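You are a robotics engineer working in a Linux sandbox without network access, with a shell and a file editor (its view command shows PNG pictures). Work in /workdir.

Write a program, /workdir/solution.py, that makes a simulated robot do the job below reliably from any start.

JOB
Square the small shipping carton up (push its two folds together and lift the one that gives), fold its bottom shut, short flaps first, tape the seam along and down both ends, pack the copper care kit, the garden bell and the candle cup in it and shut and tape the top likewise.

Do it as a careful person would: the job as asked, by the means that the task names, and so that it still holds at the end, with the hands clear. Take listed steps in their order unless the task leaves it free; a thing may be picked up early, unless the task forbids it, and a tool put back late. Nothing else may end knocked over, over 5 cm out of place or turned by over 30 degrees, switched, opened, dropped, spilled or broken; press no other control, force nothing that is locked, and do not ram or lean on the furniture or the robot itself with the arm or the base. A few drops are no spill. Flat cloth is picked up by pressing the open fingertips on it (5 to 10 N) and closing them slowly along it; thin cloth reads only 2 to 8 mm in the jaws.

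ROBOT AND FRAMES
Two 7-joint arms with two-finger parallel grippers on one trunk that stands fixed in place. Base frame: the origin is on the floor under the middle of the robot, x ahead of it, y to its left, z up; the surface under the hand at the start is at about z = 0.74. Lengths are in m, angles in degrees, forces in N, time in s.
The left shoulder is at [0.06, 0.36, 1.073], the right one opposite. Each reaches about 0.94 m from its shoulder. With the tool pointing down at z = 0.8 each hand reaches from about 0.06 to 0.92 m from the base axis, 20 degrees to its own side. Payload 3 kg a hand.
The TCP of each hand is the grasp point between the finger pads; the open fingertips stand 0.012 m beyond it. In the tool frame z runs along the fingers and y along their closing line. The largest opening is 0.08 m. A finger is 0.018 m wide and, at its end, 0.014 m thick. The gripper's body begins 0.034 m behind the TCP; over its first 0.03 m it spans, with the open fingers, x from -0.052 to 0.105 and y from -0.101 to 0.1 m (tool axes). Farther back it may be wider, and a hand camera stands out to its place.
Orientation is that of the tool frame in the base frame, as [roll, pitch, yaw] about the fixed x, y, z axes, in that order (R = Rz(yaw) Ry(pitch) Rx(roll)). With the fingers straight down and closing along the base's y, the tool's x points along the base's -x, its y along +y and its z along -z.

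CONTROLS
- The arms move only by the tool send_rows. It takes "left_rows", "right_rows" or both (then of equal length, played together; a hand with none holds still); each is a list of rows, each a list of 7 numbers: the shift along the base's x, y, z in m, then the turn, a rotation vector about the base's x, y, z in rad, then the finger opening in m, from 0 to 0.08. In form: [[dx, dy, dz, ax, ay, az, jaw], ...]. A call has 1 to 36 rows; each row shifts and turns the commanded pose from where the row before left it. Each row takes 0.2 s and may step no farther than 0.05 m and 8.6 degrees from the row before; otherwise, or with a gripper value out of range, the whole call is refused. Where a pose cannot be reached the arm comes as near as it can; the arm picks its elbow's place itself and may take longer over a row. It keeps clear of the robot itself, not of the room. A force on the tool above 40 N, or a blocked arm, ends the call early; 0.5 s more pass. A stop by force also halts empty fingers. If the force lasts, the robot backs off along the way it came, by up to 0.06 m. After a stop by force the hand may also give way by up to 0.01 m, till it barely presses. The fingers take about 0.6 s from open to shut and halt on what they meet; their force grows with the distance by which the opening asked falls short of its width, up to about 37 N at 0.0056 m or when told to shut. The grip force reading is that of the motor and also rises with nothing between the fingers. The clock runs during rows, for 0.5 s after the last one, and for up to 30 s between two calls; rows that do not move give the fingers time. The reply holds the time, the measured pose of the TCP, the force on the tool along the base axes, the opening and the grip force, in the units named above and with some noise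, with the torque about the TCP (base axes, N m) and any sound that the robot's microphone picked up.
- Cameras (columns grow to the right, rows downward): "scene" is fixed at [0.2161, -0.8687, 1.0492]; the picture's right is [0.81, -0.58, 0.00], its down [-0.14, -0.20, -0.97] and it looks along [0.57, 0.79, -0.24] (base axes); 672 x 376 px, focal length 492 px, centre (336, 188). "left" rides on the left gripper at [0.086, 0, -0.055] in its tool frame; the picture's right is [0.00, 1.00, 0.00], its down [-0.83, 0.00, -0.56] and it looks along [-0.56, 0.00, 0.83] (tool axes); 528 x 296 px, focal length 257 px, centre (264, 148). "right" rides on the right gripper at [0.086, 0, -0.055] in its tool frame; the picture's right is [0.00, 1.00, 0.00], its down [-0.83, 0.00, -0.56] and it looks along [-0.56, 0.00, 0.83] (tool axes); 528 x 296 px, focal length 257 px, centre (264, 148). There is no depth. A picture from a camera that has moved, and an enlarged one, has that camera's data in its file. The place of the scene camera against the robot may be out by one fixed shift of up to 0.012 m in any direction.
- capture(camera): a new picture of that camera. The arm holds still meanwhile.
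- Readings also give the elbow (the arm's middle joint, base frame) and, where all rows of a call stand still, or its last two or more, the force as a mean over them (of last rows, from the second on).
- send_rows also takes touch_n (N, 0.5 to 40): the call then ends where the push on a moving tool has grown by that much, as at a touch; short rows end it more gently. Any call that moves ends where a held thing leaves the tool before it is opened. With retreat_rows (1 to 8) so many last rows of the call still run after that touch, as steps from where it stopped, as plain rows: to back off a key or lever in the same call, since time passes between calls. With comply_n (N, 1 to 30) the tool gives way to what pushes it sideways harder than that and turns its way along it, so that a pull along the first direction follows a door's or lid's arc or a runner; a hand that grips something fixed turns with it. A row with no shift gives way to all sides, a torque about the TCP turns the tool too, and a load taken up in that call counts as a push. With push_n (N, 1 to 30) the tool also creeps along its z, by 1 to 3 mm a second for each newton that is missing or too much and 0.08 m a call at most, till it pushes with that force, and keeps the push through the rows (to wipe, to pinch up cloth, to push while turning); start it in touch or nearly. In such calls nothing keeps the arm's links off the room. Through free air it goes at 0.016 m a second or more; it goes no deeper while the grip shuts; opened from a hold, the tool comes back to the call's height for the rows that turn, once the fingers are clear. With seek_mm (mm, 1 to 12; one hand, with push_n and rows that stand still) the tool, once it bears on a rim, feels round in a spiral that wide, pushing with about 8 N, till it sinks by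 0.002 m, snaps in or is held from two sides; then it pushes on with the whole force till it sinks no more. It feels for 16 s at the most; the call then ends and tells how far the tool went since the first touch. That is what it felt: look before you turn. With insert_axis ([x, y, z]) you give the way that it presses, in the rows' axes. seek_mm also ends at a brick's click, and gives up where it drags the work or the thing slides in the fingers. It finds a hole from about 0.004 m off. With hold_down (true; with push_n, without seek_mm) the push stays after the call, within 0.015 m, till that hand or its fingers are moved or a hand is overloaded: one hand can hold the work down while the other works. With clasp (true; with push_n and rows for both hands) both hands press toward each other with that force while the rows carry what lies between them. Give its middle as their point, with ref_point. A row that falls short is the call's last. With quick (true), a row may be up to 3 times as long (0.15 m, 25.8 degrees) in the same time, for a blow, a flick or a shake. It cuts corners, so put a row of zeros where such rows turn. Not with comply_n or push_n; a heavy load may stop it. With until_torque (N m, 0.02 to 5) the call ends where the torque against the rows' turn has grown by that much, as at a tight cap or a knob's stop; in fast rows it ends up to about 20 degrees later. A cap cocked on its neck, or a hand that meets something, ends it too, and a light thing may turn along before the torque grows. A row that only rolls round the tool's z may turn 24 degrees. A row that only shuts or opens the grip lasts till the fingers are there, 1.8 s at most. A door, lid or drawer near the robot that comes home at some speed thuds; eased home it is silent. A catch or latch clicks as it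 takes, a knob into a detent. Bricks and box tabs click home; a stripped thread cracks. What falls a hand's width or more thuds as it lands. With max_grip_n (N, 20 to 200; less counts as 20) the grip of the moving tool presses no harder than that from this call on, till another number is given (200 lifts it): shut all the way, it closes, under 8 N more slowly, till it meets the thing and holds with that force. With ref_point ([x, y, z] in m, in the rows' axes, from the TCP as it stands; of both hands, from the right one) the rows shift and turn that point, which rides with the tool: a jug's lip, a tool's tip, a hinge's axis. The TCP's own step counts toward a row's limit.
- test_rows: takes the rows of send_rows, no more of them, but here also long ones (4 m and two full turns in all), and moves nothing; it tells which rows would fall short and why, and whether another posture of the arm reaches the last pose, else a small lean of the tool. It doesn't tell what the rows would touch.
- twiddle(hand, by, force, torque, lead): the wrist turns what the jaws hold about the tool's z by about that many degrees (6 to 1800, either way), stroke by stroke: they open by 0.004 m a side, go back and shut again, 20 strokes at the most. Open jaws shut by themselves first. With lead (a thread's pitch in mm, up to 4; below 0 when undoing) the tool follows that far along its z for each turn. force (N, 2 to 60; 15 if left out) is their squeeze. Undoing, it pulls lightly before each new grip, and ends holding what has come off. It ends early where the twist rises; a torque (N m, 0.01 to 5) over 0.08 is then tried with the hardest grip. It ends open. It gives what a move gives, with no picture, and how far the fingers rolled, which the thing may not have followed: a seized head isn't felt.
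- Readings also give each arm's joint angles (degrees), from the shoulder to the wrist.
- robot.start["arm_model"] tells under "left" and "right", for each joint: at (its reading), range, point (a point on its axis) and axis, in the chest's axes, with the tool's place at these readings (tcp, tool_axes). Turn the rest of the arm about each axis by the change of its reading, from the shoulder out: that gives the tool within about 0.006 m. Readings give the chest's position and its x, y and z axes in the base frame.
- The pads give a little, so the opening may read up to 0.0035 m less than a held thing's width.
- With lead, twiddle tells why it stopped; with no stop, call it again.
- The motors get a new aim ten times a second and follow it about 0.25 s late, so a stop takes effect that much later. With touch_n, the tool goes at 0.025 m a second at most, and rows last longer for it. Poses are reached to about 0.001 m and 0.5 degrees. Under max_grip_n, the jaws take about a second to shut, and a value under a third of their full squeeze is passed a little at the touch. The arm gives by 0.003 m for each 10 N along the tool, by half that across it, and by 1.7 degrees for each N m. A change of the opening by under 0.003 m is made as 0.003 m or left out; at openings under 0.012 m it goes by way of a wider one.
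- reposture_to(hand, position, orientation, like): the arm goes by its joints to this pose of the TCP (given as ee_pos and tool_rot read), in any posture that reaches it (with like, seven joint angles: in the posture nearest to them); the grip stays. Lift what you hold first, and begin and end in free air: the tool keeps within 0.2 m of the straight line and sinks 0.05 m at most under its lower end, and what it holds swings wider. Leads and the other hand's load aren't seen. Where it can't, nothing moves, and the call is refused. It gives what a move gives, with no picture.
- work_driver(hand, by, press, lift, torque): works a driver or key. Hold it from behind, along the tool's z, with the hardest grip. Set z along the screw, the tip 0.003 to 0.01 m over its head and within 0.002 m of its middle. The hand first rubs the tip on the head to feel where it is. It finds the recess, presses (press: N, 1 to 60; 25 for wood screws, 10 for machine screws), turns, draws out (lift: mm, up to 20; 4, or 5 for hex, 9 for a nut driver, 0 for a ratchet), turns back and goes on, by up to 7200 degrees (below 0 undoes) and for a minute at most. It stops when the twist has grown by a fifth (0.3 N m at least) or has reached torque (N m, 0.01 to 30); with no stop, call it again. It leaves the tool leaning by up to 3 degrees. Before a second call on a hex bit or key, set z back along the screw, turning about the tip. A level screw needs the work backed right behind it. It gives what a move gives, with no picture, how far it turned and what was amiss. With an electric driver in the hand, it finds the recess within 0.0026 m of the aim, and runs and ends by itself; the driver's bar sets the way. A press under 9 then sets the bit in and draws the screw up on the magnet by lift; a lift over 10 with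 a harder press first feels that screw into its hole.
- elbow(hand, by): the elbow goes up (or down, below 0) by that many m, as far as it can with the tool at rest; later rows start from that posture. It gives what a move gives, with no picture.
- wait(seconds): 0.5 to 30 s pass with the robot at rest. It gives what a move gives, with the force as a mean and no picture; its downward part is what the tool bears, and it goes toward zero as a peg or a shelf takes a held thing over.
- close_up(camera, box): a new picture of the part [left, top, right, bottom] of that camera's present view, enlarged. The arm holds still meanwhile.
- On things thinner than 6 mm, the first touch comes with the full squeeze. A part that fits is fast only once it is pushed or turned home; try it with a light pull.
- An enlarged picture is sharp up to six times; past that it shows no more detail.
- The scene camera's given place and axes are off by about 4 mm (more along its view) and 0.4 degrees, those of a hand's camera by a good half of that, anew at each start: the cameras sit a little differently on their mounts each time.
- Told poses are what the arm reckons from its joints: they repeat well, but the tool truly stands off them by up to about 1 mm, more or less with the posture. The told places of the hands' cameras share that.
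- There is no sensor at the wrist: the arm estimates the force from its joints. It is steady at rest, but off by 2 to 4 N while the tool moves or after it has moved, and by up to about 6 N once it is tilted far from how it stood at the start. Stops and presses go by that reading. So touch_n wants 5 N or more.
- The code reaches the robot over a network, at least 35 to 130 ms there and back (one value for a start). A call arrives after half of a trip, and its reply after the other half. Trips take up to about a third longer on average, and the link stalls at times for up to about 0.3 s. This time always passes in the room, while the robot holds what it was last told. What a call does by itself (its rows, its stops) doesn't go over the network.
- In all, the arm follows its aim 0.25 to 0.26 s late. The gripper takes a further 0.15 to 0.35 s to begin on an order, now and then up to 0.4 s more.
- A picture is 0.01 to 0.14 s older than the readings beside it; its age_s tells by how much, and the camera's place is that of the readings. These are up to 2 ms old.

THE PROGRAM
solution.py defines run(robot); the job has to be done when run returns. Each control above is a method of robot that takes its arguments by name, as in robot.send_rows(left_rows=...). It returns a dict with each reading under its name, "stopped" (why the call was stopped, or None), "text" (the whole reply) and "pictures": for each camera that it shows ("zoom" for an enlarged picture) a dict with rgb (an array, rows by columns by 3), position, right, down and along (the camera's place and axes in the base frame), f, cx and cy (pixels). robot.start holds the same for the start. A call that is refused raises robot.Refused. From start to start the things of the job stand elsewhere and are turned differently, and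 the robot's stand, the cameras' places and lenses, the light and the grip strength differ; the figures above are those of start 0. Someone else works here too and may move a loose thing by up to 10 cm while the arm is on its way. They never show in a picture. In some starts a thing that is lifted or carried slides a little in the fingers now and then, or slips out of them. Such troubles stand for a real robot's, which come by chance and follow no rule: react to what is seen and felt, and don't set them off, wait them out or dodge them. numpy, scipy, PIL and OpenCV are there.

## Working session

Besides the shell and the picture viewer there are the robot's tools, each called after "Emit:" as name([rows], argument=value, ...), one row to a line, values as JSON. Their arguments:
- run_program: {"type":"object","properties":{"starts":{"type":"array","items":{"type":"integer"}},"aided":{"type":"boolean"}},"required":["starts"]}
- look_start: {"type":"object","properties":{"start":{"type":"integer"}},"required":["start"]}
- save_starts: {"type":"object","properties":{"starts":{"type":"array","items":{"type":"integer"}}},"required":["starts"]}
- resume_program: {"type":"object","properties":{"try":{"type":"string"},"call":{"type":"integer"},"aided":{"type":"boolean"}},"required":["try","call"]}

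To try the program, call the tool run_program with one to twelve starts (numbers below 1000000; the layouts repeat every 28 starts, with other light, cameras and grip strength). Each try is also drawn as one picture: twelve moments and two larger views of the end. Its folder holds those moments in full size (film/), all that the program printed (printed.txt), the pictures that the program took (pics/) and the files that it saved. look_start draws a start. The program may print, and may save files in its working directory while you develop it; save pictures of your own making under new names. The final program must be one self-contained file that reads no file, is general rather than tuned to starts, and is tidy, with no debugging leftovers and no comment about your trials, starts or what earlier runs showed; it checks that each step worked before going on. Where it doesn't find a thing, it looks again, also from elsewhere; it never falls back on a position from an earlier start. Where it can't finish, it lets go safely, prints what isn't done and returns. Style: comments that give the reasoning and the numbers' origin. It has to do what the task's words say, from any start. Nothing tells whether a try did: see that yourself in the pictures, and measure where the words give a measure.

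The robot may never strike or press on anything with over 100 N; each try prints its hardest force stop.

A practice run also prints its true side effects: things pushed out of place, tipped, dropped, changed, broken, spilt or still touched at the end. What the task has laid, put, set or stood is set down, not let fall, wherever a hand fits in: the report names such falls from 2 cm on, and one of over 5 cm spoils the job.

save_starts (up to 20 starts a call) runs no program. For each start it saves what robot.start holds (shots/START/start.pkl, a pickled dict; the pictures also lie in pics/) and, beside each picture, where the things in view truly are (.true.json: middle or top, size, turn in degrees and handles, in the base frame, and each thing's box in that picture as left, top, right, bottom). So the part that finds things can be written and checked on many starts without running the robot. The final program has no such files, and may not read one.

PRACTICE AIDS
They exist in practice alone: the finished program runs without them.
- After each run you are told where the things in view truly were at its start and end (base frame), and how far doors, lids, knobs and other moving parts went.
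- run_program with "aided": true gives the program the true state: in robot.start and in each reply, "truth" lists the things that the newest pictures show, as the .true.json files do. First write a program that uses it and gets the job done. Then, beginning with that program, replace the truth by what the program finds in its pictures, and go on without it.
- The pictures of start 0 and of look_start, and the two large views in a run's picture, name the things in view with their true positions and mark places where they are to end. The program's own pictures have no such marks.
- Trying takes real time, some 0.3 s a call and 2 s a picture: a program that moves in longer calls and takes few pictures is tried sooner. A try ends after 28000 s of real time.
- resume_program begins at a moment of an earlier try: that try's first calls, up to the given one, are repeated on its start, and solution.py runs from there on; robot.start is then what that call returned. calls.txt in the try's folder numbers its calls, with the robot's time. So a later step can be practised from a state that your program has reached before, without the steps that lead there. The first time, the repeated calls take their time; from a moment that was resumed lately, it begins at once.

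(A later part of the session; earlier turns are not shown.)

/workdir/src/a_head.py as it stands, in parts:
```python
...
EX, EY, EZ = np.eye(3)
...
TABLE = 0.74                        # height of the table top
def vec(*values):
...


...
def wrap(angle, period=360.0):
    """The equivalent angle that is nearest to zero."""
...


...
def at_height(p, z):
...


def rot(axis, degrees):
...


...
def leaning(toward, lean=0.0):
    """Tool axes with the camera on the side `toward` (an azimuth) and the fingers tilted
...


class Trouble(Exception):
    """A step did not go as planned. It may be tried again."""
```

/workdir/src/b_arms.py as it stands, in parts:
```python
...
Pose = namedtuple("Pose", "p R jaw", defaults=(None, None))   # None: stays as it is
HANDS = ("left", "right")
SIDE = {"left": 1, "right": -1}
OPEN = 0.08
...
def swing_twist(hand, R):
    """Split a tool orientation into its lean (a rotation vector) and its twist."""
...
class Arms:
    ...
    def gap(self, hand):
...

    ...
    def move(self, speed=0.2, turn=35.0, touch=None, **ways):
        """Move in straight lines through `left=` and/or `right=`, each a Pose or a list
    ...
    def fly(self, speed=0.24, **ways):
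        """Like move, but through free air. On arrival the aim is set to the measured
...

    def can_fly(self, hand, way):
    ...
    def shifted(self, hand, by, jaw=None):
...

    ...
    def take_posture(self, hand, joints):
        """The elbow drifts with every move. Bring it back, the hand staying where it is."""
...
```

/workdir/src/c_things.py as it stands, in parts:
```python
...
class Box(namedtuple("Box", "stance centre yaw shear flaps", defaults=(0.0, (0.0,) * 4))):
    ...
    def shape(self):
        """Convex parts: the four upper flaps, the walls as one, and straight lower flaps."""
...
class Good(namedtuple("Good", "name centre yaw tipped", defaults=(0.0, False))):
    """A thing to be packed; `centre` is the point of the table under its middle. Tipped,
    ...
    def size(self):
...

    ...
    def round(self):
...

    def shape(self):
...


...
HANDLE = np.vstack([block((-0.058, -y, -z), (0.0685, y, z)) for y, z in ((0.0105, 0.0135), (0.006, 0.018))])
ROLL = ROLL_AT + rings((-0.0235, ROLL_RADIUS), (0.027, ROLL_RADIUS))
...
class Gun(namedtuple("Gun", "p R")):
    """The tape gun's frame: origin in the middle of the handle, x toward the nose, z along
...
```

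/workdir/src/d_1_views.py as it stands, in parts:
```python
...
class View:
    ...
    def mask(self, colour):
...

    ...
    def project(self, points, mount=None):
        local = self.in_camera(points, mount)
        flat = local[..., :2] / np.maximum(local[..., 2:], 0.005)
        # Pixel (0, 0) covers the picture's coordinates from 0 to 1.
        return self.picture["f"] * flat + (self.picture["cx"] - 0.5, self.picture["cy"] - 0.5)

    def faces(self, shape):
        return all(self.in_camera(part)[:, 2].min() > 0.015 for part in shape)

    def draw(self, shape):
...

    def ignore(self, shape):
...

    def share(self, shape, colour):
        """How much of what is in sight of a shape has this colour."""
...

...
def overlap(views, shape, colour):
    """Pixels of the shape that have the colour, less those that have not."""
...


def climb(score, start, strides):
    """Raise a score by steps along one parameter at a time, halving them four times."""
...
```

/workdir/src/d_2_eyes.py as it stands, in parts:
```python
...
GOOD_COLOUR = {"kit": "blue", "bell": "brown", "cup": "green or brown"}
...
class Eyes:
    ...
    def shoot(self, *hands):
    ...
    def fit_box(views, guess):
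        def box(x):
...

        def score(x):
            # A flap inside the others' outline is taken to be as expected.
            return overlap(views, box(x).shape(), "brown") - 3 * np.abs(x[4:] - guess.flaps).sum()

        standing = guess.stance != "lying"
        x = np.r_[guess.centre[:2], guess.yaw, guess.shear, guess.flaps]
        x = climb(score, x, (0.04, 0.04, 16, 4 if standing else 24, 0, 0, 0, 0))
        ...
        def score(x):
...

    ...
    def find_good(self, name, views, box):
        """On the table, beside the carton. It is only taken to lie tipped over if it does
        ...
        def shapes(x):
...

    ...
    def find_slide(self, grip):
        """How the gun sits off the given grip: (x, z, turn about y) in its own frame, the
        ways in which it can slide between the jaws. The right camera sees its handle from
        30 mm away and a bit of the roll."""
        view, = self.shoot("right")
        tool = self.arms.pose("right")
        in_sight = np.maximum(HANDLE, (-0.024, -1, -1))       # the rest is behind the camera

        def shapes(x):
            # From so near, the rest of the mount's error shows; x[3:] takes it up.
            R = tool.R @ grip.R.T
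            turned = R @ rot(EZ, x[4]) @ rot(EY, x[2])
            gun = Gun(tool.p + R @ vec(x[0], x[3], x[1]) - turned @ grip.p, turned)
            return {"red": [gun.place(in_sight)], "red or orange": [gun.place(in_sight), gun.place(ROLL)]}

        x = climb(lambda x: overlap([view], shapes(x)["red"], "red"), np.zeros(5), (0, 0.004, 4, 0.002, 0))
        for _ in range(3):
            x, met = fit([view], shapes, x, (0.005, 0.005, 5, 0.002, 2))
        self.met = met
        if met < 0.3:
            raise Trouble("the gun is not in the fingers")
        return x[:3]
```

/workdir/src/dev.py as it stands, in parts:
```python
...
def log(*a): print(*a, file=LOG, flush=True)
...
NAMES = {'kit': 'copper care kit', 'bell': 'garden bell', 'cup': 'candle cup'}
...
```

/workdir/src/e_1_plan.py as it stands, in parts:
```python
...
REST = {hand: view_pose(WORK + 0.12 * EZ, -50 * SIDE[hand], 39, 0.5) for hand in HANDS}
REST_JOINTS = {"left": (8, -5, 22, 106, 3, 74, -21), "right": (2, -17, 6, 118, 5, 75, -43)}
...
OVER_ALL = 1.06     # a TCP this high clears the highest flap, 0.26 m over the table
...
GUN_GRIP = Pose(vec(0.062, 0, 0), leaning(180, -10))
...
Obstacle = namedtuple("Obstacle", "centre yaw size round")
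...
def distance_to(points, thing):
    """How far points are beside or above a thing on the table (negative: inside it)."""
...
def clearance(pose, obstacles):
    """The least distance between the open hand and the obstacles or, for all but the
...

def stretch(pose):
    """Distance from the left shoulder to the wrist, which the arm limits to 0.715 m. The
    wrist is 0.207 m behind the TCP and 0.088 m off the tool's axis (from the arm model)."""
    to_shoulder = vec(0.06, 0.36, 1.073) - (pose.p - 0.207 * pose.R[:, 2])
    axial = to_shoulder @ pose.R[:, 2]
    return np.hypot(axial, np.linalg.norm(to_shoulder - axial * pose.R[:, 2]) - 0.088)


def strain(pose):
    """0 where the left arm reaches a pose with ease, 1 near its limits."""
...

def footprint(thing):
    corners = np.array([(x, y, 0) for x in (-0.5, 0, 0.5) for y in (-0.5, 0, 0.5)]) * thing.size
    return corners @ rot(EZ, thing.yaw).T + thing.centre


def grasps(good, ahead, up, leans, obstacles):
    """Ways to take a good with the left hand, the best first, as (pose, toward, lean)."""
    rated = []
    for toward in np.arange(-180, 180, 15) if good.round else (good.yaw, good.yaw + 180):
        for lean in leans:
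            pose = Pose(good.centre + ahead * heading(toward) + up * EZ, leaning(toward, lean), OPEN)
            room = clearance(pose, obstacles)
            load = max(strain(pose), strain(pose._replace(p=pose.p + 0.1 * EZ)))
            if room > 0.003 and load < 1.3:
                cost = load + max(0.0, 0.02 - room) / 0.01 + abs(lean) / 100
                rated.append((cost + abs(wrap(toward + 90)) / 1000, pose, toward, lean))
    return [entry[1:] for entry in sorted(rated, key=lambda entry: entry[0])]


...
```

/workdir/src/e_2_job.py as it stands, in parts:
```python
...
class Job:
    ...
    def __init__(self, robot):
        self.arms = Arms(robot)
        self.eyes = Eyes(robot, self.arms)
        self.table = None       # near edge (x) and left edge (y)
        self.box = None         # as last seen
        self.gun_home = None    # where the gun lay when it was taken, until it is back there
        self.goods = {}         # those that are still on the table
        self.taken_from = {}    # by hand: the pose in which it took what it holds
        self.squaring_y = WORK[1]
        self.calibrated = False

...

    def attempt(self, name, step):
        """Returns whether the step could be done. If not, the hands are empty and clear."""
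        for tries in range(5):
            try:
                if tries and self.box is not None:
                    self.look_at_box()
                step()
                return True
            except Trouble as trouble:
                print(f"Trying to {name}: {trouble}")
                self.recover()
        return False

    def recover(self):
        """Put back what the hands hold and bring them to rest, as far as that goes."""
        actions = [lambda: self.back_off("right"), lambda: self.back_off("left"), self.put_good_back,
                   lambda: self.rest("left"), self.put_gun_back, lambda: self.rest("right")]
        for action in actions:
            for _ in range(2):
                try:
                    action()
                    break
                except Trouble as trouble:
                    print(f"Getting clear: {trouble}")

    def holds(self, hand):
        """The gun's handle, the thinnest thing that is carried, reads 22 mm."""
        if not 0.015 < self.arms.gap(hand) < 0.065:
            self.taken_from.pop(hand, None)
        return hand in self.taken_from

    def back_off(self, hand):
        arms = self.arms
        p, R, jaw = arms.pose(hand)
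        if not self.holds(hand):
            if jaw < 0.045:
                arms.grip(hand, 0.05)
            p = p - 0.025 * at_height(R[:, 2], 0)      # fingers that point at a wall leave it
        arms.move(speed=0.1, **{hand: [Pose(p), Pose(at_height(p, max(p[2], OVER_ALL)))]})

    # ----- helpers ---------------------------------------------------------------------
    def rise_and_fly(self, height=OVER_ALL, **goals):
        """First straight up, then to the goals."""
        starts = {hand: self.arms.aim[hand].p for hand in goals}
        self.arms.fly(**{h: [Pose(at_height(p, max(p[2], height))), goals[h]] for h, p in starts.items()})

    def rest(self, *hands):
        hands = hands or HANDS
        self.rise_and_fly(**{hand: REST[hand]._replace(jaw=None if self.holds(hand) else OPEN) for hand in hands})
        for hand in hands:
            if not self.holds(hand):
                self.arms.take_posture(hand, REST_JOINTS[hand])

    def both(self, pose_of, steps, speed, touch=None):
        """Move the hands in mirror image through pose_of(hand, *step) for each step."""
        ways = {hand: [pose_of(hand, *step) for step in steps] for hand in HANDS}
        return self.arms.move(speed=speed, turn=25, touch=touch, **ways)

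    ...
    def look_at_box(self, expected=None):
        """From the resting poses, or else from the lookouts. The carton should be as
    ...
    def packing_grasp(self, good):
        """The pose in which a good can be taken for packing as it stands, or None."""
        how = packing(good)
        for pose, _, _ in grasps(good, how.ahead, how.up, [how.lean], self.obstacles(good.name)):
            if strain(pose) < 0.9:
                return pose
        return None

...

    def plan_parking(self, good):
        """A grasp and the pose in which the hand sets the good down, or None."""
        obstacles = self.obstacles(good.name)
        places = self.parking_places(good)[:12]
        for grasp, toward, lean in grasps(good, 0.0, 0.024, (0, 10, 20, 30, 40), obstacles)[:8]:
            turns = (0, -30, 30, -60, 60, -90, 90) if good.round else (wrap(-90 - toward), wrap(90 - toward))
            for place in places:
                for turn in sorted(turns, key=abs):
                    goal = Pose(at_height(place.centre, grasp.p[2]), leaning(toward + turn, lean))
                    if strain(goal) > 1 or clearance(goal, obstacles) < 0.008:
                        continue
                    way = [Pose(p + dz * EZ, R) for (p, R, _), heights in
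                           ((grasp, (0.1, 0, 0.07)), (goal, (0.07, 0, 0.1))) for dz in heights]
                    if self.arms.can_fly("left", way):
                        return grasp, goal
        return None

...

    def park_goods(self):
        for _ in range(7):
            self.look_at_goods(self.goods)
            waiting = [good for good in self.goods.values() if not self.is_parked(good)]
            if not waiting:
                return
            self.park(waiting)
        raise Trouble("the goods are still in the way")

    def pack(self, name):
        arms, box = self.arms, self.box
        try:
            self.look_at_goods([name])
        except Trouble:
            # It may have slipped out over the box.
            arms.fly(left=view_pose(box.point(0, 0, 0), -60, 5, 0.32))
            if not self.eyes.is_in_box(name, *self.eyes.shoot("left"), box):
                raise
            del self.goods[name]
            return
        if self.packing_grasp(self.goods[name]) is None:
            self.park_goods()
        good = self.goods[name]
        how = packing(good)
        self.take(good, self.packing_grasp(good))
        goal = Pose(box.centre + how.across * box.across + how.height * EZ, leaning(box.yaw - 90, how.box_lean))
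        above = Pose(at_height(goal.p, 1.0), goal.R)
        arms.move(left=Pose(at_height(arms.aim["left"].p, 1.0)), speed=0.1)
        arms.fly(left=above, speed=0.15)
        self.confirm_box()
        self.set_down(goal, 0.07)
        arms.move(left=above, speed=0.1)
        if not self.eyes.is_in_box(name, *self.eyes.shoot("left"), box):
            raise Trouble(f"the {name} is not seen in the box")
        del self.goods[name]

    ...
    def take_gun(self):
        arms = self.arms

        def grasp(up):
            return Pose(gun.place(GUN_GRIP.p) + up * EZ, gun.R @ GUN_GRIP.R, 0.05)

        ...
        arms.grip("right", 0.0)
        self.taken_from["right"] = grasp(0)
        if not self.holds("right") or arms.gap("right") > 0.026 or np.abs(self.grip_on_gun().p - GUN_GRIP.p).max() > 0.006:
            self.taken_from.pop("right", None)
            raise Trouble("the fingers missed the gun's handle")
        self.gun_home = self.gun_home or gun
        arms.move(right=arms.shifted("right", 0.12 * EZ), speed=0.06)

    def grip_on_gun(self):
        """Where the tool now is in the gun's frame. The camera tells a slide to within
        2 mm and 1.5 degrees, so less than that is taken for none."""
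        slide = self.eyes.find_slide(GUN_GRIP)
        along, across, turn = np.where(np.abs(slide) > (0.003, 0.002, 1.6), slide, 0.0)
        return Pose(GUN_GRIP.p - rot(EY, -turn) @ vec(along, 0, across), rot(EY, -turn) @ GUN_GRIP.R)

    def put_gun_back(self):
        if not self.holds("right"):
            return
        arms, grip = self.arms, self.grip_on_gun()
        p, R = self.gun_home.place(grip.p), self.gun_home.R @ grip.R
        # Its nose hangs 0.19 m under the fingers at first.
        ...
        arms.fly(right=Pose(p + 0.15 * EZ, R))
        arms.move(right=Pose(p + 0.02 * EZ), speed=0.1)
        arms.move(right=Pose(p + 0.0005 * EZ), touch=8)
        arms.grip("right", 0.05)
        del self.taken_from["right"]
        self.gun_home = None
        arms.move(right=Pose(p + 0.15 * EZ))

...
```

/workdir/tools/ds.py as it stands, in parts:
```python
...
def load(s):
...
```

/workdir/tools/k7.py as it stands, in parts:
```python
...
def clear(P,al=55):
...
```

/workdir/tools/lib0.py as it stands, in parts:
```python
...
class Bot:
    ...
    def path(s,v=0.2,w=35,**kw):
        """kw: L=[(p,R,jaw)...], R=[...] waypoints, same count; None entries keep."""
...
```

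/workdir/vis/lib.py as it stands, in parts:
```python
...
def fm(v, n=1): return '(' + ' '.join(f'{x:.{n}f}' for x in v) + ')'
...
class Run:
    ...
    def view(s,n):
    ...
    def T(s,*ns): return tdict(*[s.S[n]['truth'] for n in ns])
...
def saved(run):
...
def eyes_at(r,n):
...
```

View /workdir/v/a.png

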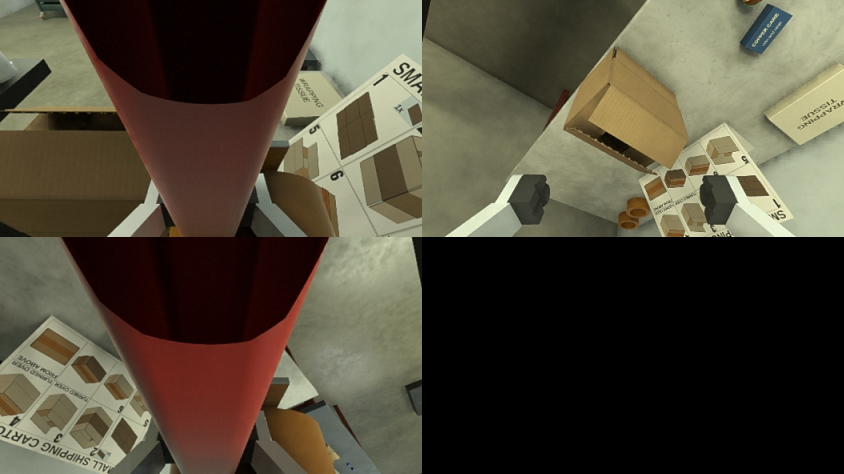

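```bash
cd /workdir && python3 - <<'E'
def sub(f,a,b):
    s=open(f).read(); assert s.count(a)==1,(f,a,s.count(a)); open(f,'w').write(s.replace(a,b))
V='src/d_1_views.py'; Y='src/d_2_eyes.py'
sub(V,'np.maximum(local[..., 2:], 0.005)','np.maximum(local[..., 2:], 0.003)')
sub(V,'min() > 0.015 for part','min() > 0.003 for part')
sub(Y,'''        x = climb(lambda x: overlap([view], shapes(x)["red"], "red"), np.zeros(5), (0, 0.004, 4, 0.002, 0))
''','''        def score(x):
            return overlap([view], shapes(x)["red"], "red")

        x = max((vec(0, 0, turn, 0, 0) for turn in range(-14, 8)), key=score)
        x = climb(score, x, (0, 0.002, 2, 0.002, 0))
''')
sub(Y,'''(-0.024, -1, -1))       # the rest is behind the camera''','''(-0.026, -1, -1))       # the rest is behind the camera''')
E
cat > vis/t13.py <<'E'
exec(open('/workdir/vis/lib.py').read())
rows=[]
for d in sorted(glob.glob('runs/069*')+glob.glob('runs/07*')):
    r=saved(os.path.basename(d)+'') if 0 else None
    D=pickle.load(open(d+'/dev.pkl','rb')); r=Run('/workdir/'+d,D['white']); r.mount=dict(D['mount'])
    for n,s in r.S.items():
        t=r.T(n).get('red tape gun')
        if 'grip_on_gun' in s['who'] and t:
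            p,R,_=s['poses']['right']; G=R@GUN_GRIP.R.T; o=p-G@GUN_GRIP.p
            H=G.T@(vec(*t['handles'][0])-o); C=G.T@(vec(*t['centre'])-o)
            turn=np.degrees((H[2]-C[2])/(C[0]-H[0])); z=H[2]+(C[2]-H[2])*0.062/(C[0]-H[0])
            E=eyes_at(r,n)
            try: x=E.find_slide(GUN_GRIP)
            except Trouble: x=vec(9,9,99)
            tip=lambda z,turn:(z-0.175*np.radians(turn))*1000
            rows.append((H[0]*1000,z*1000,turn,x[0]*1000,x[1]*1000,x[2],tip(x[1],x[2])-tip(z,turn),E.met))
            if abs(turn)>1.5 or abs(rows[-1][6])>5 or abs(rows[-1][3]-rows[-1][0])>4 or E.met<0.5: print(d[5:],n,s['who'][-14:],fm(rows[-1],2))
A=np.array(rows); print(len(A),'mean',fm((A[:,3:6]-A[:,:3]).mean(0),2),'sd',fm((A[:,3:6]-A[:,:3]).std(0),2),'tip',A[:,6].mean(),A[:,6].std())
E
python3 vis/t13.py; sed -n '/== 1/,$p' runs/070_start15/log.txt | grep -E "find_|!!" | tail -8; grep find_table runs/070_start15/log.txt
```

```text
070_start14 350 1581<tape:1625 (-0.21 -0.58 2.18 -1.05 -1.39 2.04 -0.39 0.58)
070_start14 370 _gun_back:1588 (2.22 -0.42 1.57 -0.43 -0.38 0.81 2.38 0.69)
070_start4 348 1581<tape:1625 (-0.63 -0.03 4.53 -1.04 -1.16 4.16 -0.03 0.58)
070_start4 368 _gun_back:1588 (1.30 -0.03 4.32 -1.78 0.56 2.73 5.42 0.65)
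070_start7 133 1581<tape:1625 (-0.42 -0.41 5.35 -0.88 0.46 4.28 4.14 0.52)
070_start7 138 _gun_back:1588 (-0.01 -0.63 5.47 -3.85 1.79 3.26 9.19 0.42)
070_start7 139 _gun_back:1588 (-0.01 -0.63 5.47 -4.01 1.94 3.16 9.64 0.41)
89 mean (0.28 -0.25 -0.18) sd (1.49 0.87 0.51) tip 0.3037644146954515 2.068318217136717
   > find_good bell (0.8761 -0.0469) -0  met 1.00 err (-2.9 -3.9) -0.0 tilt 0
   > find_good cup (0.6612 0.1909) 0  met 0.89 err (-2.8 -5.1) 0.0 tilt 0
!! recover <run_path>.Trouble: there is no way to move the goods aside
   > find_flat lying (0.6816 -0.2439) yaw 67.0 shear -88.0 flaps (0 0 0 0) err (-5.1 -2.9) 0.0
   > find_good kit (0.5715 0.2132) 90  met 1.00 err (-1.5 -4.8) -0.1 tilt 0
   > find_good bell (0.8759 -0.0470) 0  met 1.00 err (-3.1 -4.0) 0.0 tilt 0
   > find_good cup (0.6608 0.1911) 0  met 0.93 err (-3.2 -4.9) 0.0 tilt 0
!! recover <run_path>.Trouble: there is no way to move the goods aside
   > find_table (np.float64(0.504), np.float64(0.2959999999999998))
```

```bash
cd /workdir && cat > vis/t14.py <<'E'
exec(open('/workdir/vis/lib.py').read())
g=Good('bell',vec(0.876,-0.047,TABLE))
for lean in (-40,-30,-20,-10,0,10,20,30,40):
    best=[]
    for toward in range(-180,180,15):
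        pose=Pose(g.centre+0.024*EZ,leaning(toward,lean),OPEN)
        best.append((round(max(strain(pose),strain(pose._replace(p=pose.p+0.1*EZ))),2),toward,round(clearance(pose,[])*1000)))
    print(lean,sorted(best)[:7])
import json
for s in range(28):
    T={}
    for f in glob.glob(f'shots/{s}/pics/*.true.json')+glob.glob(f'shots/{s}/*.true.json'):
        j=json.load(open(f)); j=j['things'] if isinstance(j,dict) and 'things' in j else j
        for t in j: T[t['name']]=t
    L=T.get('carton leaflet')
    print(s,[fm(T[NAMES[n]]['centre'][:2],2) if NAMES[n] in T else None for n in NAMES], L and (fm(L['centre'],3),L['yaw']), end=' | ' if s%2==0 else '\n')
print(L)
E
python3 vis/t14.py 2>&1 | sed 's/np.float64//g'| cut -c1-330
```

```text
-40 [((1.84), 150, -13), ((1.85), 165, -13), ((1.89), 135, -13), ((1.95), -180, -13), ((2.04), 120, -13), ((2.18), -165, -13), ((2.33), 105, -17)]
-30 [((2.05), 150, 8), ((2.07), 165, 8), ((2.11), 135, 6), ((2.18), -180, 8), ((2.26), 120, -10), ((2.38), -165, 8), ((2.51), 105, -19)]
-20 [((2.4), 150, 19), ((2.42), 165, 30), ((2.45), 135, 0), ((2.51), -180, 30), ((2.57), 120, -14), ((2.66), -165, 30), ((2.76), 105, -21)]
-10 [((2.88), 150, 13), ((2.89), 165, 35), ((2.91), 135, -5), ((2.94), -180, 47), ((2.98), 120, -18), ((3.03), -165, 35), ((3.08), 105, -24)]
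0 [((3.46), -180, 33), ((3.46), -165, 27), ((3.46), -150, 6), ((3.46), -135, -11), ((3.46), -120, -22), ((3.46), -105, -26), ((3.46), -90, -24)]
10 [((2.88), -30, -12), ((2.89), -15, -18), ((2.91), -45, -5), ((2.94), 0, -16), ((2.98), -60, -18), ((3.03), 15, -18), ((3.08), -75, -24)]
20 [((2.4), -30, 4), ((2.42), -15, 0), ((2.45), -45, 0), ((2.51), 0, 2), ((2.57), -60, -14), ((2.66), 15, 0), ((2.76), -75, -21)]
30 [((2.05), -30, 22), ((2.07), -15, 19), ((2.11), -45, 6), ((2.18), 0, 22), ((2.26), -60, -10), ((2.38), 15, 19), ((2.51), -75, -19)]
40 [((1.84), -30, 32), ((1.85), -15, 35), ((1.89), -45, 11), ((1.95), 0, 35), ((2.04), -60, -6), ((2.18), 15, 35), ((2.33), -75, -17)]
0 ['(0.60 -0.06)', '(0.69 0.04)', '(0.77 -0.06)'] None | 1 ['(0.64 0.14)', '(0.64 0.01)', '(0.81 0.14)'] None
2 ['(0.69 0.12)', '(0.78 0.12)', '(0.81 0.21)'] None | 3 ['(0.75 0.05)', '(0.87 0.02)', '(0.71 0.17)'] None
4 ['(0.68 0.08)', '(0.88 0.15)', '(0.78 0.28)'] None | 5 ['(0.73 0.30)', '(0.74 0.08)', '(0.61 0.14)'] ('(0.997 -0.102 0.873)', -78.0)
6 ['(0.72 0.04)', '(0.84 0.06)', '(0.73 0.15)'] None | 7 ['(0.80 0.23)', '(0.78 0.04)', '(0.70 0.25)'] None
8 ['(0.80 0.21)', '(0.85 0.04)', '(0.67 0.24)'] None | 9 ['(0.67 0.11)', '(0.77 0.01)', '(0.55 0.14)'] None
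10 ['(0.60 0.01)', '(0.70 -0.02)', '(0.63 0.20)'] None | 11 ['(0.81 0.12)', '(0.70 0.18)', '(0.59 0.12)'] None
12 ['(0.68 0.16)', '(0.75 0.00)', '(0.82 0.15)'] None | 13 ['(0.89 0.17)', '(0.72 0.05)', '(0.67 0.18)'] None
14 ['(0.68 0.09)', '(0.78 0.03)', '(0.57 0.00)'] None | 15 ['(0.70 0.07)', '(0.88 -0.04)', '(0.66 0.20)'] None
16 ['(0.60 0.09)', '(0.65 -0.05)', '(0.73 0.20)'] None | 17 ['(0.73 0.09)', '(0.69 -0.01)', '(0.72 0.19)'] None
18 ['(0.65 0.03)', '(0.77 0.15)', '(0.81 0.06)'] None | 19 ['(0.69 0.22)', '(0.59 0.17)', '(0.82 0.25)'] ('(1.029 -0.150 0.873)', -90.0)
20 ['(0.71 0.34)', '(0.83 0.20)', '(0.55 0.23)'] None | 21 ['(0.77 0.20)', '(0.89 0.26)', '(0.64 0.16)'] None
22 ['(0.81 0.21)', '(0.65 0.04)', '(0.61 0.19)'] None | 23 ['(0.82 0.08)', '(0.76 0.33)', '(0.71 0.13)'] None
24 ['(0.70 0.26)', '(0.73 0.13)', '(0.86 0.17)'] None | 25 ['(0.64 0.10)', '(0.79 0.04)', '(0.78 0.18)'] None
26 ['(0.60 0.01)', '(0.71 0.05)', '(0.71 -0.08)'] None | 27 ['(0.67 0.14)', '(0.82 0.07)', '(0.90 0.20)'] None
None
```

```bash
cd /workdir && python3 tools/ds.py 070_start15 2 0.9 2 3
```

```text
(no output)
```

View /workdir/v/a.png

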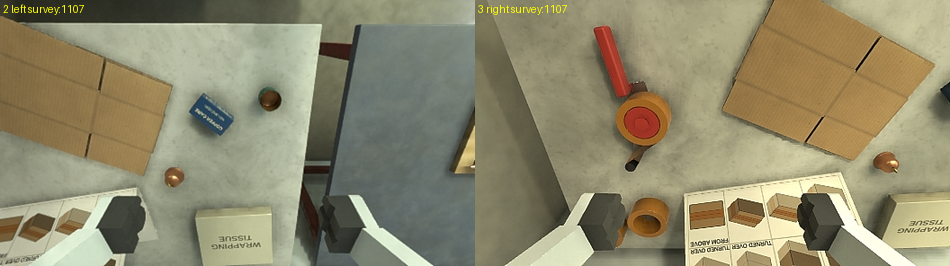

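```bash
cd /workdir && for s in 1 2 4 12; do echo "--- $s"; grep -m1 -B5 -A14 "^!!" runs/070_start$s/log.txt | grep -E "find_good|take:|!!" | sed -E 's/ q\([^)]*\)//g; s/0\.([0-9]{3})/.\1/g; s/take:[0-9]*<[a-z]*:[0-9]*//' | cut -c1-130 | head -9; done; python3 - <<'E'
import re,glob,numpy as np
for f in sorted(glob.glob('/workdir/runs/070*/log.txt')+glob.glob('/workdir/runs/069*/log.txt')):
    t=open(f).read(); E=np.array([[float(x) for x in m] for m in re.findall(r'find_box .*? met (\S+) err \((\S+) (\S+)\) (\S+)',t)])
    if len(E): print(f[14:26],'met min %.2f'%E[:,0].min(),'err',E[:,1:3].mean(0).round(1),np.abs(E[:,1:]).max(0).round(1),'rips',t.count(' rip'),'short',[round(float(x)) for m in re.findall(r'short_flap_angles \[(\S+), (\S+)\]',t) for x in m], 'sq', re.findall(r'find_box lying .*?shear (\S+)',t))
E
```

```text
--- 1
   > find_good bell (.7742 .2597) 0  met 1.00 err (1.2 0.7) 0.0 tilt 0
238 [438]  L p(.774 .260 .864) F(-0 -0 1) g79.6 
   > find_good bell (.7736 .2588) -0  met 0.99 err (0.6 -0.2) -0.0 tilt 0
240 [440]  L p(.773 .258 .814) F(-0 0 2) g79.6 
241 [442]  L p(.773 .259 .764) F(-0 -1 1) g79.6 
!! recover <run_path>.Trouble: the bell is not between the fingers
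   > find_good bell (.7806 .3181) 0  met 1.00 err (0.6 1.1) 0.0 tilt 0
251 [460]  L p(.780 .319 .865) F(1 -2 1) g79.6 
   > find_good bell (.7802 .3168) -0  met 1.00 err (0.2 -0.2) -0.0 tilt 0
--- 2
   > find_good bell (.7405 .3012) -0  met 0.97 err (-0.5 0.2) -0.0 tilt 0
228 [417]  L p(.741 .302 .864) F(-1 -0 1) g79.7 
   > find_good bell (.7402 .3012) 0  met 0.99 err (-0.8 0.2) 0.0 tilt 0
230 [418]  L p(.741 .301 .814) F(1 0 1) g79.7 
231 [420]  L p(.740 .301 .786) F(-1 1 2) g80.0 stopped in row 2 (left hand): the force on the tool changed by as much as was asked
!! recover <run_path>.Trouble: a finger came down on the bell
   > find_good bell (.6823 .3030) -0  met 1.00 err (-0.7 0.0) -0.0 tilt 0
240 [437]  L p(.682 .303 .863) F(-1 0 -1) g79.7 
   > find_good bell (.6823 .3030) 0  met 1.00 err (-0.7 0.0) 0.0 tilt 0
--- 4
   > find_good kit (.5960 .2171) 90  met 0.98 err (1.0 1.1) 0.0 tilt 0
204 [392]  L p(.597 .245 .870) F(0 1 -0) g79.9 
   > find_good kit (.5943 .2158) -90  met 0.99 err (-0.7 -0.2) 0.3 tilt 0
206 [393]  L p(.595 .244 .820) F(-1 0 1) g79.9 
207 [396]  L p(.595 .244 .771) F(-1 1 1) g79.9 
!! recover <run_path>.Trouble: the kit is not between the fingers
   > find_good kit (.5989 .1283) 90  met 0.98 err (0.9 0.3) 0.2 tilt 0
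217 [412]  L p(.599 .155 .871) F(-0 2 -1) g79.9 
   > find_good kit (.5973 .1276) 90  met 0.99 err (-0.7 -0.4) 0.3 tilt 0
--- 12
   > find_good cup (.6649 .2722) -0  met 1.00 err (-3.1 1.2) -0.0 tilt 0
40 [68]  L p(.673 .160 .865) F(0 0 -3) g80.1 
   > find_good kit (.6744 .1600) -11  met 0.80 err (-1.6 2.0) 0.7 tilt 0
42 [70]  L p(.674 .160 .814) F(0 -0 -1) g80.1 
43 [72]  L p(.674 .160 .782) F(0 0 -2) g80.1 stopped in row 2 (left hand): the force on the tool changed by as much as was asked; 
!! recover <run_path>.Trouble: a finger came down on the kit
   > find_good kit (.6863 .0847) -11  met 0.98 err (-2.7 2.7) -0.1 tilt 0
   > find_good bell (.7696 .2587) 0  met 1.00 err (-3.4 2.7) 0.0 tilt 0
   > find_good cup (.6652 .2721) 0  met 0.97 err (-2.8 1.1) 0.0 tilt 0
069_start0/l met min 0.84 err [ 0.7 -1.5] [1.4 2.1 0.9] rips 22 short [93, 93, 94, 95] sq ['-5.3']
069_start17/ met min 0.83 err [ 1.2 -0. ] [1.7 0.4 0.6] rips 21 short [92, 95, 94, 93] sq ['-5.7']
069_start5/l met min 0.75 err [-0.7  0.3] [1.5 0.8 1.1] rips 21 short [91, 96, 93, 94] sq ['-4.6']
069_start9/l met min 0.81 err [1. 1.] [1.7 1.5 0.8] rips 22 short [91, 94, 94, 93] sq ['-3.9']
070_start1/l met min 0.86 err [ 0.6 -0.5] [1.1 1.1 0.5] rips 22 short [96, 91, 94, 93] sq ['-4.4']
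070_start10/ met min 0.85 err [ 1.  -0.6] [1.5 1.  0.8] rips 21 short [95, 92, 94, 95] sq ['-5.5']
070_start11/ met min 0.84 err [-0.7 -0.4] [1.3 1.2 0.7] rips 22 short [94, 95, 95, 95] sq ['-4.8']
070_start12/ met min 0.80 err [-0.6  1.3] [0.9 1.7 0.9] rips 21 short [90, 96, 93, 93] sq ['-4.9']
070_start14/ met min 0.84 err [-0.2  0.3] [1.  0.7 0.8] rips 22 short [93, 94, 94, 93] sq ['-4.2']
070_start2/l met min 0.88 err [-0.4  0.1] [1.5 0.6 0.5] rips 22 short [92, 93, 95, 93] sq ['-5.3']
070_start3/l met min 0.87 err [-0.3  0.7] [0.9 1.3 0.7] rips 22 short [92, 95, 95, 94] sq ['-4.2']
070_start4/l met min 0.90 err [-0.   0.8] [0.7 1.3 0.8] rips 22 short [92, 95, 94, 94] sq ['-5.1']
070_start6/l met min 0.78 err [-0.   0.6] [1.8 1.2 1. ] rips 0 short [93, 94] sq ['-4.5']
070_start7/l met min 0.82 err [-0.9  0.1] [2.4 0.4 0.4] rips 0 short [92, 94] sq ['-4.6']
070_start8/l met min 0.83 err [0.4 0.2] [1.2 1.2 0.7] rips 22 short [94, 92, 96, 94] sq ['-4.7']
```

```bash
cd /workdir && python3 - <<'E'
def sub(f,a,b):
    s=open(f).read(); assert s.count(a)==1,(f,a,s.count(a)); open(f,'w').write(s.replace(a,b))
def between(f,a,b,new):
    s=open(f).read(); i=s.index(a); j=s.index(b,i); open(f,'w').write(s[:i]+new+s[j:])
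P='src/e_1_plan.py'; J='src/e_2_job.py'
between(P,'def stretch(pose):','def footprint','''def strain(hand, pose):
    """0 where an arm reaches a pose with ease, 1 near its limits: the ends of its last
    joint, and 0.715 m from shoulder to wrist. The wrist is 0.207 m behind the TCP and
    0.088 m off the tool's axis (from the arm model)."""
    to_shoulder = vec(0.06, 0.36 * SIDE[hand], 1.073) - (pose.p - 0.207 * pose.R[:, 2])
    axial = to_shoulder @ pose.R[:, 2]
    stretch = np.hypot(axial, np.linalg.norm(to_shoulder - axial * pose.R[:, 2]) - 0.088)
    twist = SIDE[hand] * swing_twist(hand, pose.R)[1]
    return max(0.0, (stretch - 0.64) / 0.055, (twist - 75) / 25, (-190 - twist) / 30)


''')
sub(P,'''def grasps(good, ahead, up, leans, obstacles):
    """Ways to take a good with the left hand, the best first, as (pose, toward, lean)."""''','''def grasps(hand, good, ahead, up, leans, obstacles):
    """Ways to take a good, the best first, as (pose, toward, lean)."""''')
sub(P,'max(strain(pose), strain(pose._replace(p=pose.p + 0.1 * EZ)))','max(strain(hand, pose), strain(hand, pose._replace(p=pose.p + 0.1 * EZ)))')
sub(J,'''        self.taken_from = {}    # by hand: the pose in which it took what it holds
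''','''        self.held = {}          # by hand: the name of what it holds, and the pose it took it in
''')
between(J,'    def attempt(self','    def back_off','''    def attempt(self, name, step):
        """Returns whether the step could be done. If not, the hands are left clear."""
        for tries in range(5):
            try:
                if tries and self.box is not None:
                    self.look_at_box()
                step()
                return True
            except Trouble as trouble:
                print(f"Trying to {name}: {trouble}")
                self.recover()
        return False

    def recover(self):
        """Put back what the hands hold and bring them to rest, as far as that goes."""
        for action, hand in ((self.back_off, "right"), (self.back_off, "left"), (self.put_back, "left"),
                             (self.rest, "left"), (self.put_back, "right"), (self.rest, "right")):
            for _ in range(2):
                try:
                    action(hand)
                    break
                except Trouble as trouble:
                    print(f"Getting clear: {trouble}")

    def holds(self, hand):
        """The gun's handle, the thinnest thing that is carried, reads 22 mm."""
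        if not 0.015 < self.arms.gap(hand) < 0.065:
            self.held.pop(hand, None)
        return hand in self.held

    def put_back(self, hand):
        if self.holds(hand):
            name, (p, R, _) = self.held[hand]
            if name == "gun":
                return self.put_gun_back()
            self.rise_and_fly(**{hand: Pose(at_height(p, 1.0), R)})
            self.set_down(hand, Pose(p, R))

''')
between(J,'    def rise_and_fly','    def both','''    def rise_and_fly(self, height=OVER_ALL, **goals):
        """First straight up, then to the goals. A hand that holds something stays shut."""
        ways = {}
        for hand, goal in goals.items():
            p = self.arms.aim[hand].p
            ways[hand] = [Pose(at_height(p, max(p[2], height))), goal._replace(jaw=None if self.holds(hand) else OPEN)]
        self.arms.fly(**ways)

    def rest(self, *hands):
        hands = hands or HANDS
        self.rise_and_fly(**{hand: REST[hand] for hand in hands})
        for hand in hands:
            if not self.holds(hand):
                self.arms.take_posture(hand, REST_JOINTS[hand])

''')
sub(J,'''        for tries in range(5):
            try:
''','''        for tries in range(5):
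            try:
                if self.holds("left") or self.holds("right"):
                    raise Trouble("a hand is not empty")
''')
sub(J,'''grasps(good, how.ahead, how.up, [how.lean], self.obstacles(good.name)):
            if strain(pose) < 0.9:''','''grasps("left", good, how.ahead, how.up, [how.lean], self.obstacles(good.name)):
            if strain("left", pose) < 0.9:''')
between(J,'    def plan_parking','    def park_goods','''    def handover_places(self, good):
        """Free places beside the carton that both hands reach, the nearest first."""
        carton = Obstacle(self.box.centre, self.box.yaw, (0.38, 0.27, 0.02), False)
        places = [good._replace(centre=vec(x, y, TABLE), yaw=-90.0)
                  for x in np.arange(0.6, 0.81, 0.02) for y in np.arange(0.0, 0.17, 0.02)]
        free = [place for place in places
                if min(distance_to(footprint(place), o).min() for o in [carton] + self.obstacles(good.name)) > 0.03]
        return sorted(free, key=lambda place: np.linalg.norm(place.centre - good.centre))

    def plan_move(self, hand, good, places):
        """A grasp and the pose in which the hand sets the good down, or None."""
        obstacles = self.obstacles(good.name)
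        for grasp, toward, lean in grasps(hand, good, 0.0, 0.024, (0, 10, 20, 30, 40), obstacles)[:8]:
            turns = (0, -30, 30, -60, 60, -90, 90) if good.round else (wrap(-90 - toward), wrap(90 - toward))
            for place in places[:12]:
                for turn in sorted(turns, key=abs):
                    goal = Pose(at_height(place.centre, grasp.p[2]), leaning(toward + turn, lean))
                    if strain(hand, goal) > 1 or clearance(goal, obstacles) < 0.008:
                        continue
                    way = [Pose(p + dz * EZ, R) for (p, R, _), heights in
                           ((grasp, (0.1, 0, 0.07)), (goal, (0.07, 0, 0.1))) for dz in heights]
                    if self.arms.can_fly(hand, way):
                        return grasp, goal
        return None

    def take(self, hand, good, grasp):
        """Close a hand on a good, after a look from above and one from beside it."""
        arms = self.arms
        arms.fly(**{hand: Pose(grasp.p + 0.1 * EZ, grasp.R, OPEN)})
        seen = self.goods[good.name] = self.eyes.find_good(good.name, self.eyes.shoot(hand), self.box)
        turn = 0.0 if good.round else wrap(seen.yaw - good.yaw, 180)
        if np.linalg.norm(seen.centre - good.centre) > 0.02 or abs(turn) > 15:
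            raise Trouble(f"the {good.name} is not where it was")
        grasp = Pose(seen.centre + rot(EZ, turn) @ (grasp.p - good.centre), rot(EZ, turn) @ grasp.R)
        arms.move(speed=0.1, **{hand: Pose(grasp.p + 0.05 * EZ, grasp.R)})
        if arms.move(touch=12, **{hand: grasp}):
            raise Trouble(f"a finger came down on the {good.name}")
        if self.eyes.shoot(hand)[0].share(seen.shape(), GOOD_COLOUR[good.name]) < 0.5:
            raise Trouble(f"the {good.name} is not between the fingers")
        arms.grip(hand, 0.0)
        self.held[hand] = good.name, grasp
        if not self.holds(hand):
            raise Trouble(f"the fingers missed the {good.name}")

    def set_down(self, hand, goal, jaw=OPEN):
        """Lower a hand's load and let go. If it has slid in the fingers, it lands early."""
        self.arms.move(speed=0.07, **{hand: Pose(goal.p + 0.025 * EZ, goal.R)})
        self.arms.move(touch=7, **{hand: Pose(goal.p + 0.0005 * EZ)})
        self.arms.grip(hand, jaw)
        self.held.pop(hand, None)

    def park(self, goods):
        """Move one of these goods into the strip: the tallest that the left hand can get
        at. If it can get at none, the right hand brings one within its reach."""
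        arms = self.arms
        for hand, places in (("left", self.parking_places), ("right", self.handover_places)):
            for good in sorted(goods, key=lambda good: -good.size[2]):
                plan = self.plan_move(hand, good, places(good))
                if plan:
                    grasp, goal = plan
                    self.take(hand, good, grasp)
                    # 0.07 m lifts its foot over the other goods.
                    arms.move(speed=0.08, **{hand: arms.shifted(hand, 0.07 * EZ)})
                    arms.fly(speed=0.15, **{hand: Pose(goal.p + 0.07 * EZ, goal.R)})
                    self.set_down(hand, goal)
                    if hand == "right":
                        self.rest(hand)
                    return
        raise Trouble("there is no way to move the goods aside")

''')
sub(J,'self.take(good, self.packing_grasp(good))','self.take("left", good, self.packing_grasp(good))')
sub(J,'self.set_down(goal, 0.07)','self.set_down("left", goal, 0.07)')
sub(J,'''        self.taken_from["right"] = grasp(0)
        if not self.holds("right") or arms.gap("right") > 0.026 or np.abs(self.grip_on_gun().p - GUN_GRIP.p).max() > 0.006:
            self.taken_from.pop("right", None)
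            raise Trouble("the fingers missed the gun's handle")
''','''        if not 0.018 < arms.gap("right") < 0.026 or np.abs(self.grip_on_gun().p - GUN_GRIP.p).max() > 0.008:
            raise Trouble("the fingers missed the gun's handle")
        self.held["right"] = "gun", grasp(0)
''')
sub(J,'''        if not self.holds("right"):
            return
        arms, grip = self.arms, self.grip_on_gun()
''','''        arms = self.arms
        try:
            grip = self.grip_on_gun()
        except Trouble:
            grip = GUN_GRIP
''')
sub(J,'del self.taken_from["right"]','self.held.pop("right", None)')
sub(J,'''        arms.move(right=Pose(p + 0.02 * EZ), speed=0.1)
        arms.move(right=Pose(p + 0.0005 * EZ), touch=8)
        arms.grip("right", 0.05)
        self.held.pop("right", None)
''','''        self.set_down("right", Pose(p, R), 0.05)
''')
sub(J,'''2 mm and 1.5 degrees, so less''','''2 mm and 1 degree, so less''')
sub(J,'(0.003, 0.002, 1.6)','(0.003, 0.002, 1.2)')
sub(J,'''        if not 0.015 < self.arms.gap(hand) < 0.065:''','''        if not 0.015 < self.arms.gap(hand) < 0.065:''')
E
grep -n "taken_from\|strain(\|put_good_back\|plan_parking" src/[a-y]*.py; cat > vis/t15.py <<'E'
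exec(open('/workdir/vis/lib.py').read())
g=Good('bell',vec(0.876,-0.047,TABLE))
for p,t,l in grasps('right',g,0,0.024,(0,10,20,30,40),[])[:8]: print(t,l,round(strain('right',p),2),round(clearance(p,[]),3))
# roll share in the grip picture
for d in sorted(glob.glob('runs/070*'))[:7]:
    D=pickle.load(open(d+'/dev.pkl','rb')); r=Run('/workdir/'+d,D['white']); r.mount=dict(D['mount'])
    for n,s in r.S.items():
        if 'grip_on_gun' in s['who'] and 'take_gun' in s['who']:
            v=r.view(n); p,R,_=s['poses']['right']; G=R@GUN_GRIP.R.T; out=[]
            for dx in (-0.05,-0.03,-0.015,0,0.015,0.03,0.05):
                gun=Gun(p-G@(GUN_GRIP.p+dx*EX),G); a=v.draw([gun.place(ROLL)])*v.free; m=v.mask('orange')*v.free*(1-v.draw([gun.place(np.maximum(HANDLE,(-0.026+dx,-1,-1)))]))
                out.append(f'{v.share([gun.place(ROLL)],"orange"):.2f}/{a.sum():.0f}')
            print(d[5:],n,*out,'orange px',int(m.sum())); break
E
python3 vis/t15.py
```

```text
src/e_1_plan.py:72:def strain(hand, pose):
src/e_1_plan.py:95:            load = max(strain(hand, pose), strain(hand, pose._replace(p=pose.p + 0.1 * EZ)))
src/e_2_job.py:183:            if strain("left", pose) < 0.9:
src/e_2_job.py:227:                    if strain(hand, goal) > 1 or clearance(goal, obstacles) < 0.008:
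15 40 1.18 0.035
30 40 1.19 0.032
0 40 1.24 0.035
45 40 1.27 0.011
070_start1 156 0.00/1141 0.00/1708 0.01/2202 0.09/3601 0.08/6732 0.05/12223 0.02/24562 orange px 603
070_start10 140 0.00/1384 0.00/1951 0.01/2450 0.10/3905 0.08/7041 0.06/12548 0.03/24668 orange px 796
070_start11 160 0.00/1293 0.00/1858 0.00/2337 0.10/3676 0.07/6697 0.05/12021 0.02/23755 orange px 583
070_start12 176 0.00/1316 0.00/1902 0.01/2425 0.11/3898 0.07/7003 0.04/12396 0.02/24250 orange px 546
070_start14 153 0.00/1067 0.00/1630 0.02/2173 0.16/3693 0.11/6753 0.07/12010 0.04/23740 orange px 864
070_start2 147 0.00/1440 0.00/2029 0.00/2535 0.12/3990 0.10/7118 0.07/12635 0.04/24748 orange px 914
```

```bash
cd /workdir && python3 - <<'E'
def sub(f,a,b):
    s=open(f).read(); assert s.count(a)==1,(f,a,s.count(a)); open(f,'w').write(s.replace(a,b))
sub('src/d_2_eyes.py','''        if met < 0.3:
            raise Trouble("the gun is not in the fingers")
''','''        handle, roll = shapes(x)["red or orange"]
        view.ignore([handle])
        self.roll = view.share([roll], "red or orange")
        if met < 0.25 or view.share([roll], "red or orange") < 0.5:
            raise Trouble("the gun does not sit in the fingers as it should")
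''')
E
sed -i 's/rows.append((H\[0\]/RS.append(E.roll); rows.append((H[0]/; s/^rows=\[\]/rows=[]; RS=[]/' vis/t13.py; echo 'print(np.sort(RS).round(2)[:20])' >> vis/t13.py; python3 vis/t13.py | tail -3; sed -i '/self.roll = /d' src/d_2_eyes.py; python3 tools/build.py
```

```text
070_start8 149 _gun_back:1588 (1.81 0.13 0.78 9000.00 9000.00 99.00 8699.88 0.75)
89 mean (1112.40 1112.19 12.11) sd (2961.34 2962.27 32.67) tip 1075.1968612021244 2862.4928329531485
[0.35 0.36 0.42 0.45 0.46 0.48 0.49 0.49 0.49 0.5  0.5  0.54 0.55 0.55 0.55 0.56 0.56 0.57 0.58 0.58]
```

```bash
cd /workdir && sed -i 's/view.share(\[roll\], "red or orange") < 0.5:/view.share([roll], "red or orange") < 0.15:/' src/d_2_eyes.py && python3 - <<'E'
def sub(f,a,b):
    s=open(f).read(); assert s.count(a)==1,(f,a,s.count(a)); open(f,'w').write(s.replace(a,b))
sub('src/d_2_eyes.py','''        handle, roll = shapes(x)["red or orange"]
''','''        # Held too far back, the handle would look the same, but the roll would be missing.
        handle, roll = shapes(x)["red or orange"]
''')
E
python3 tools/build.py
```

```text
(no output)
```

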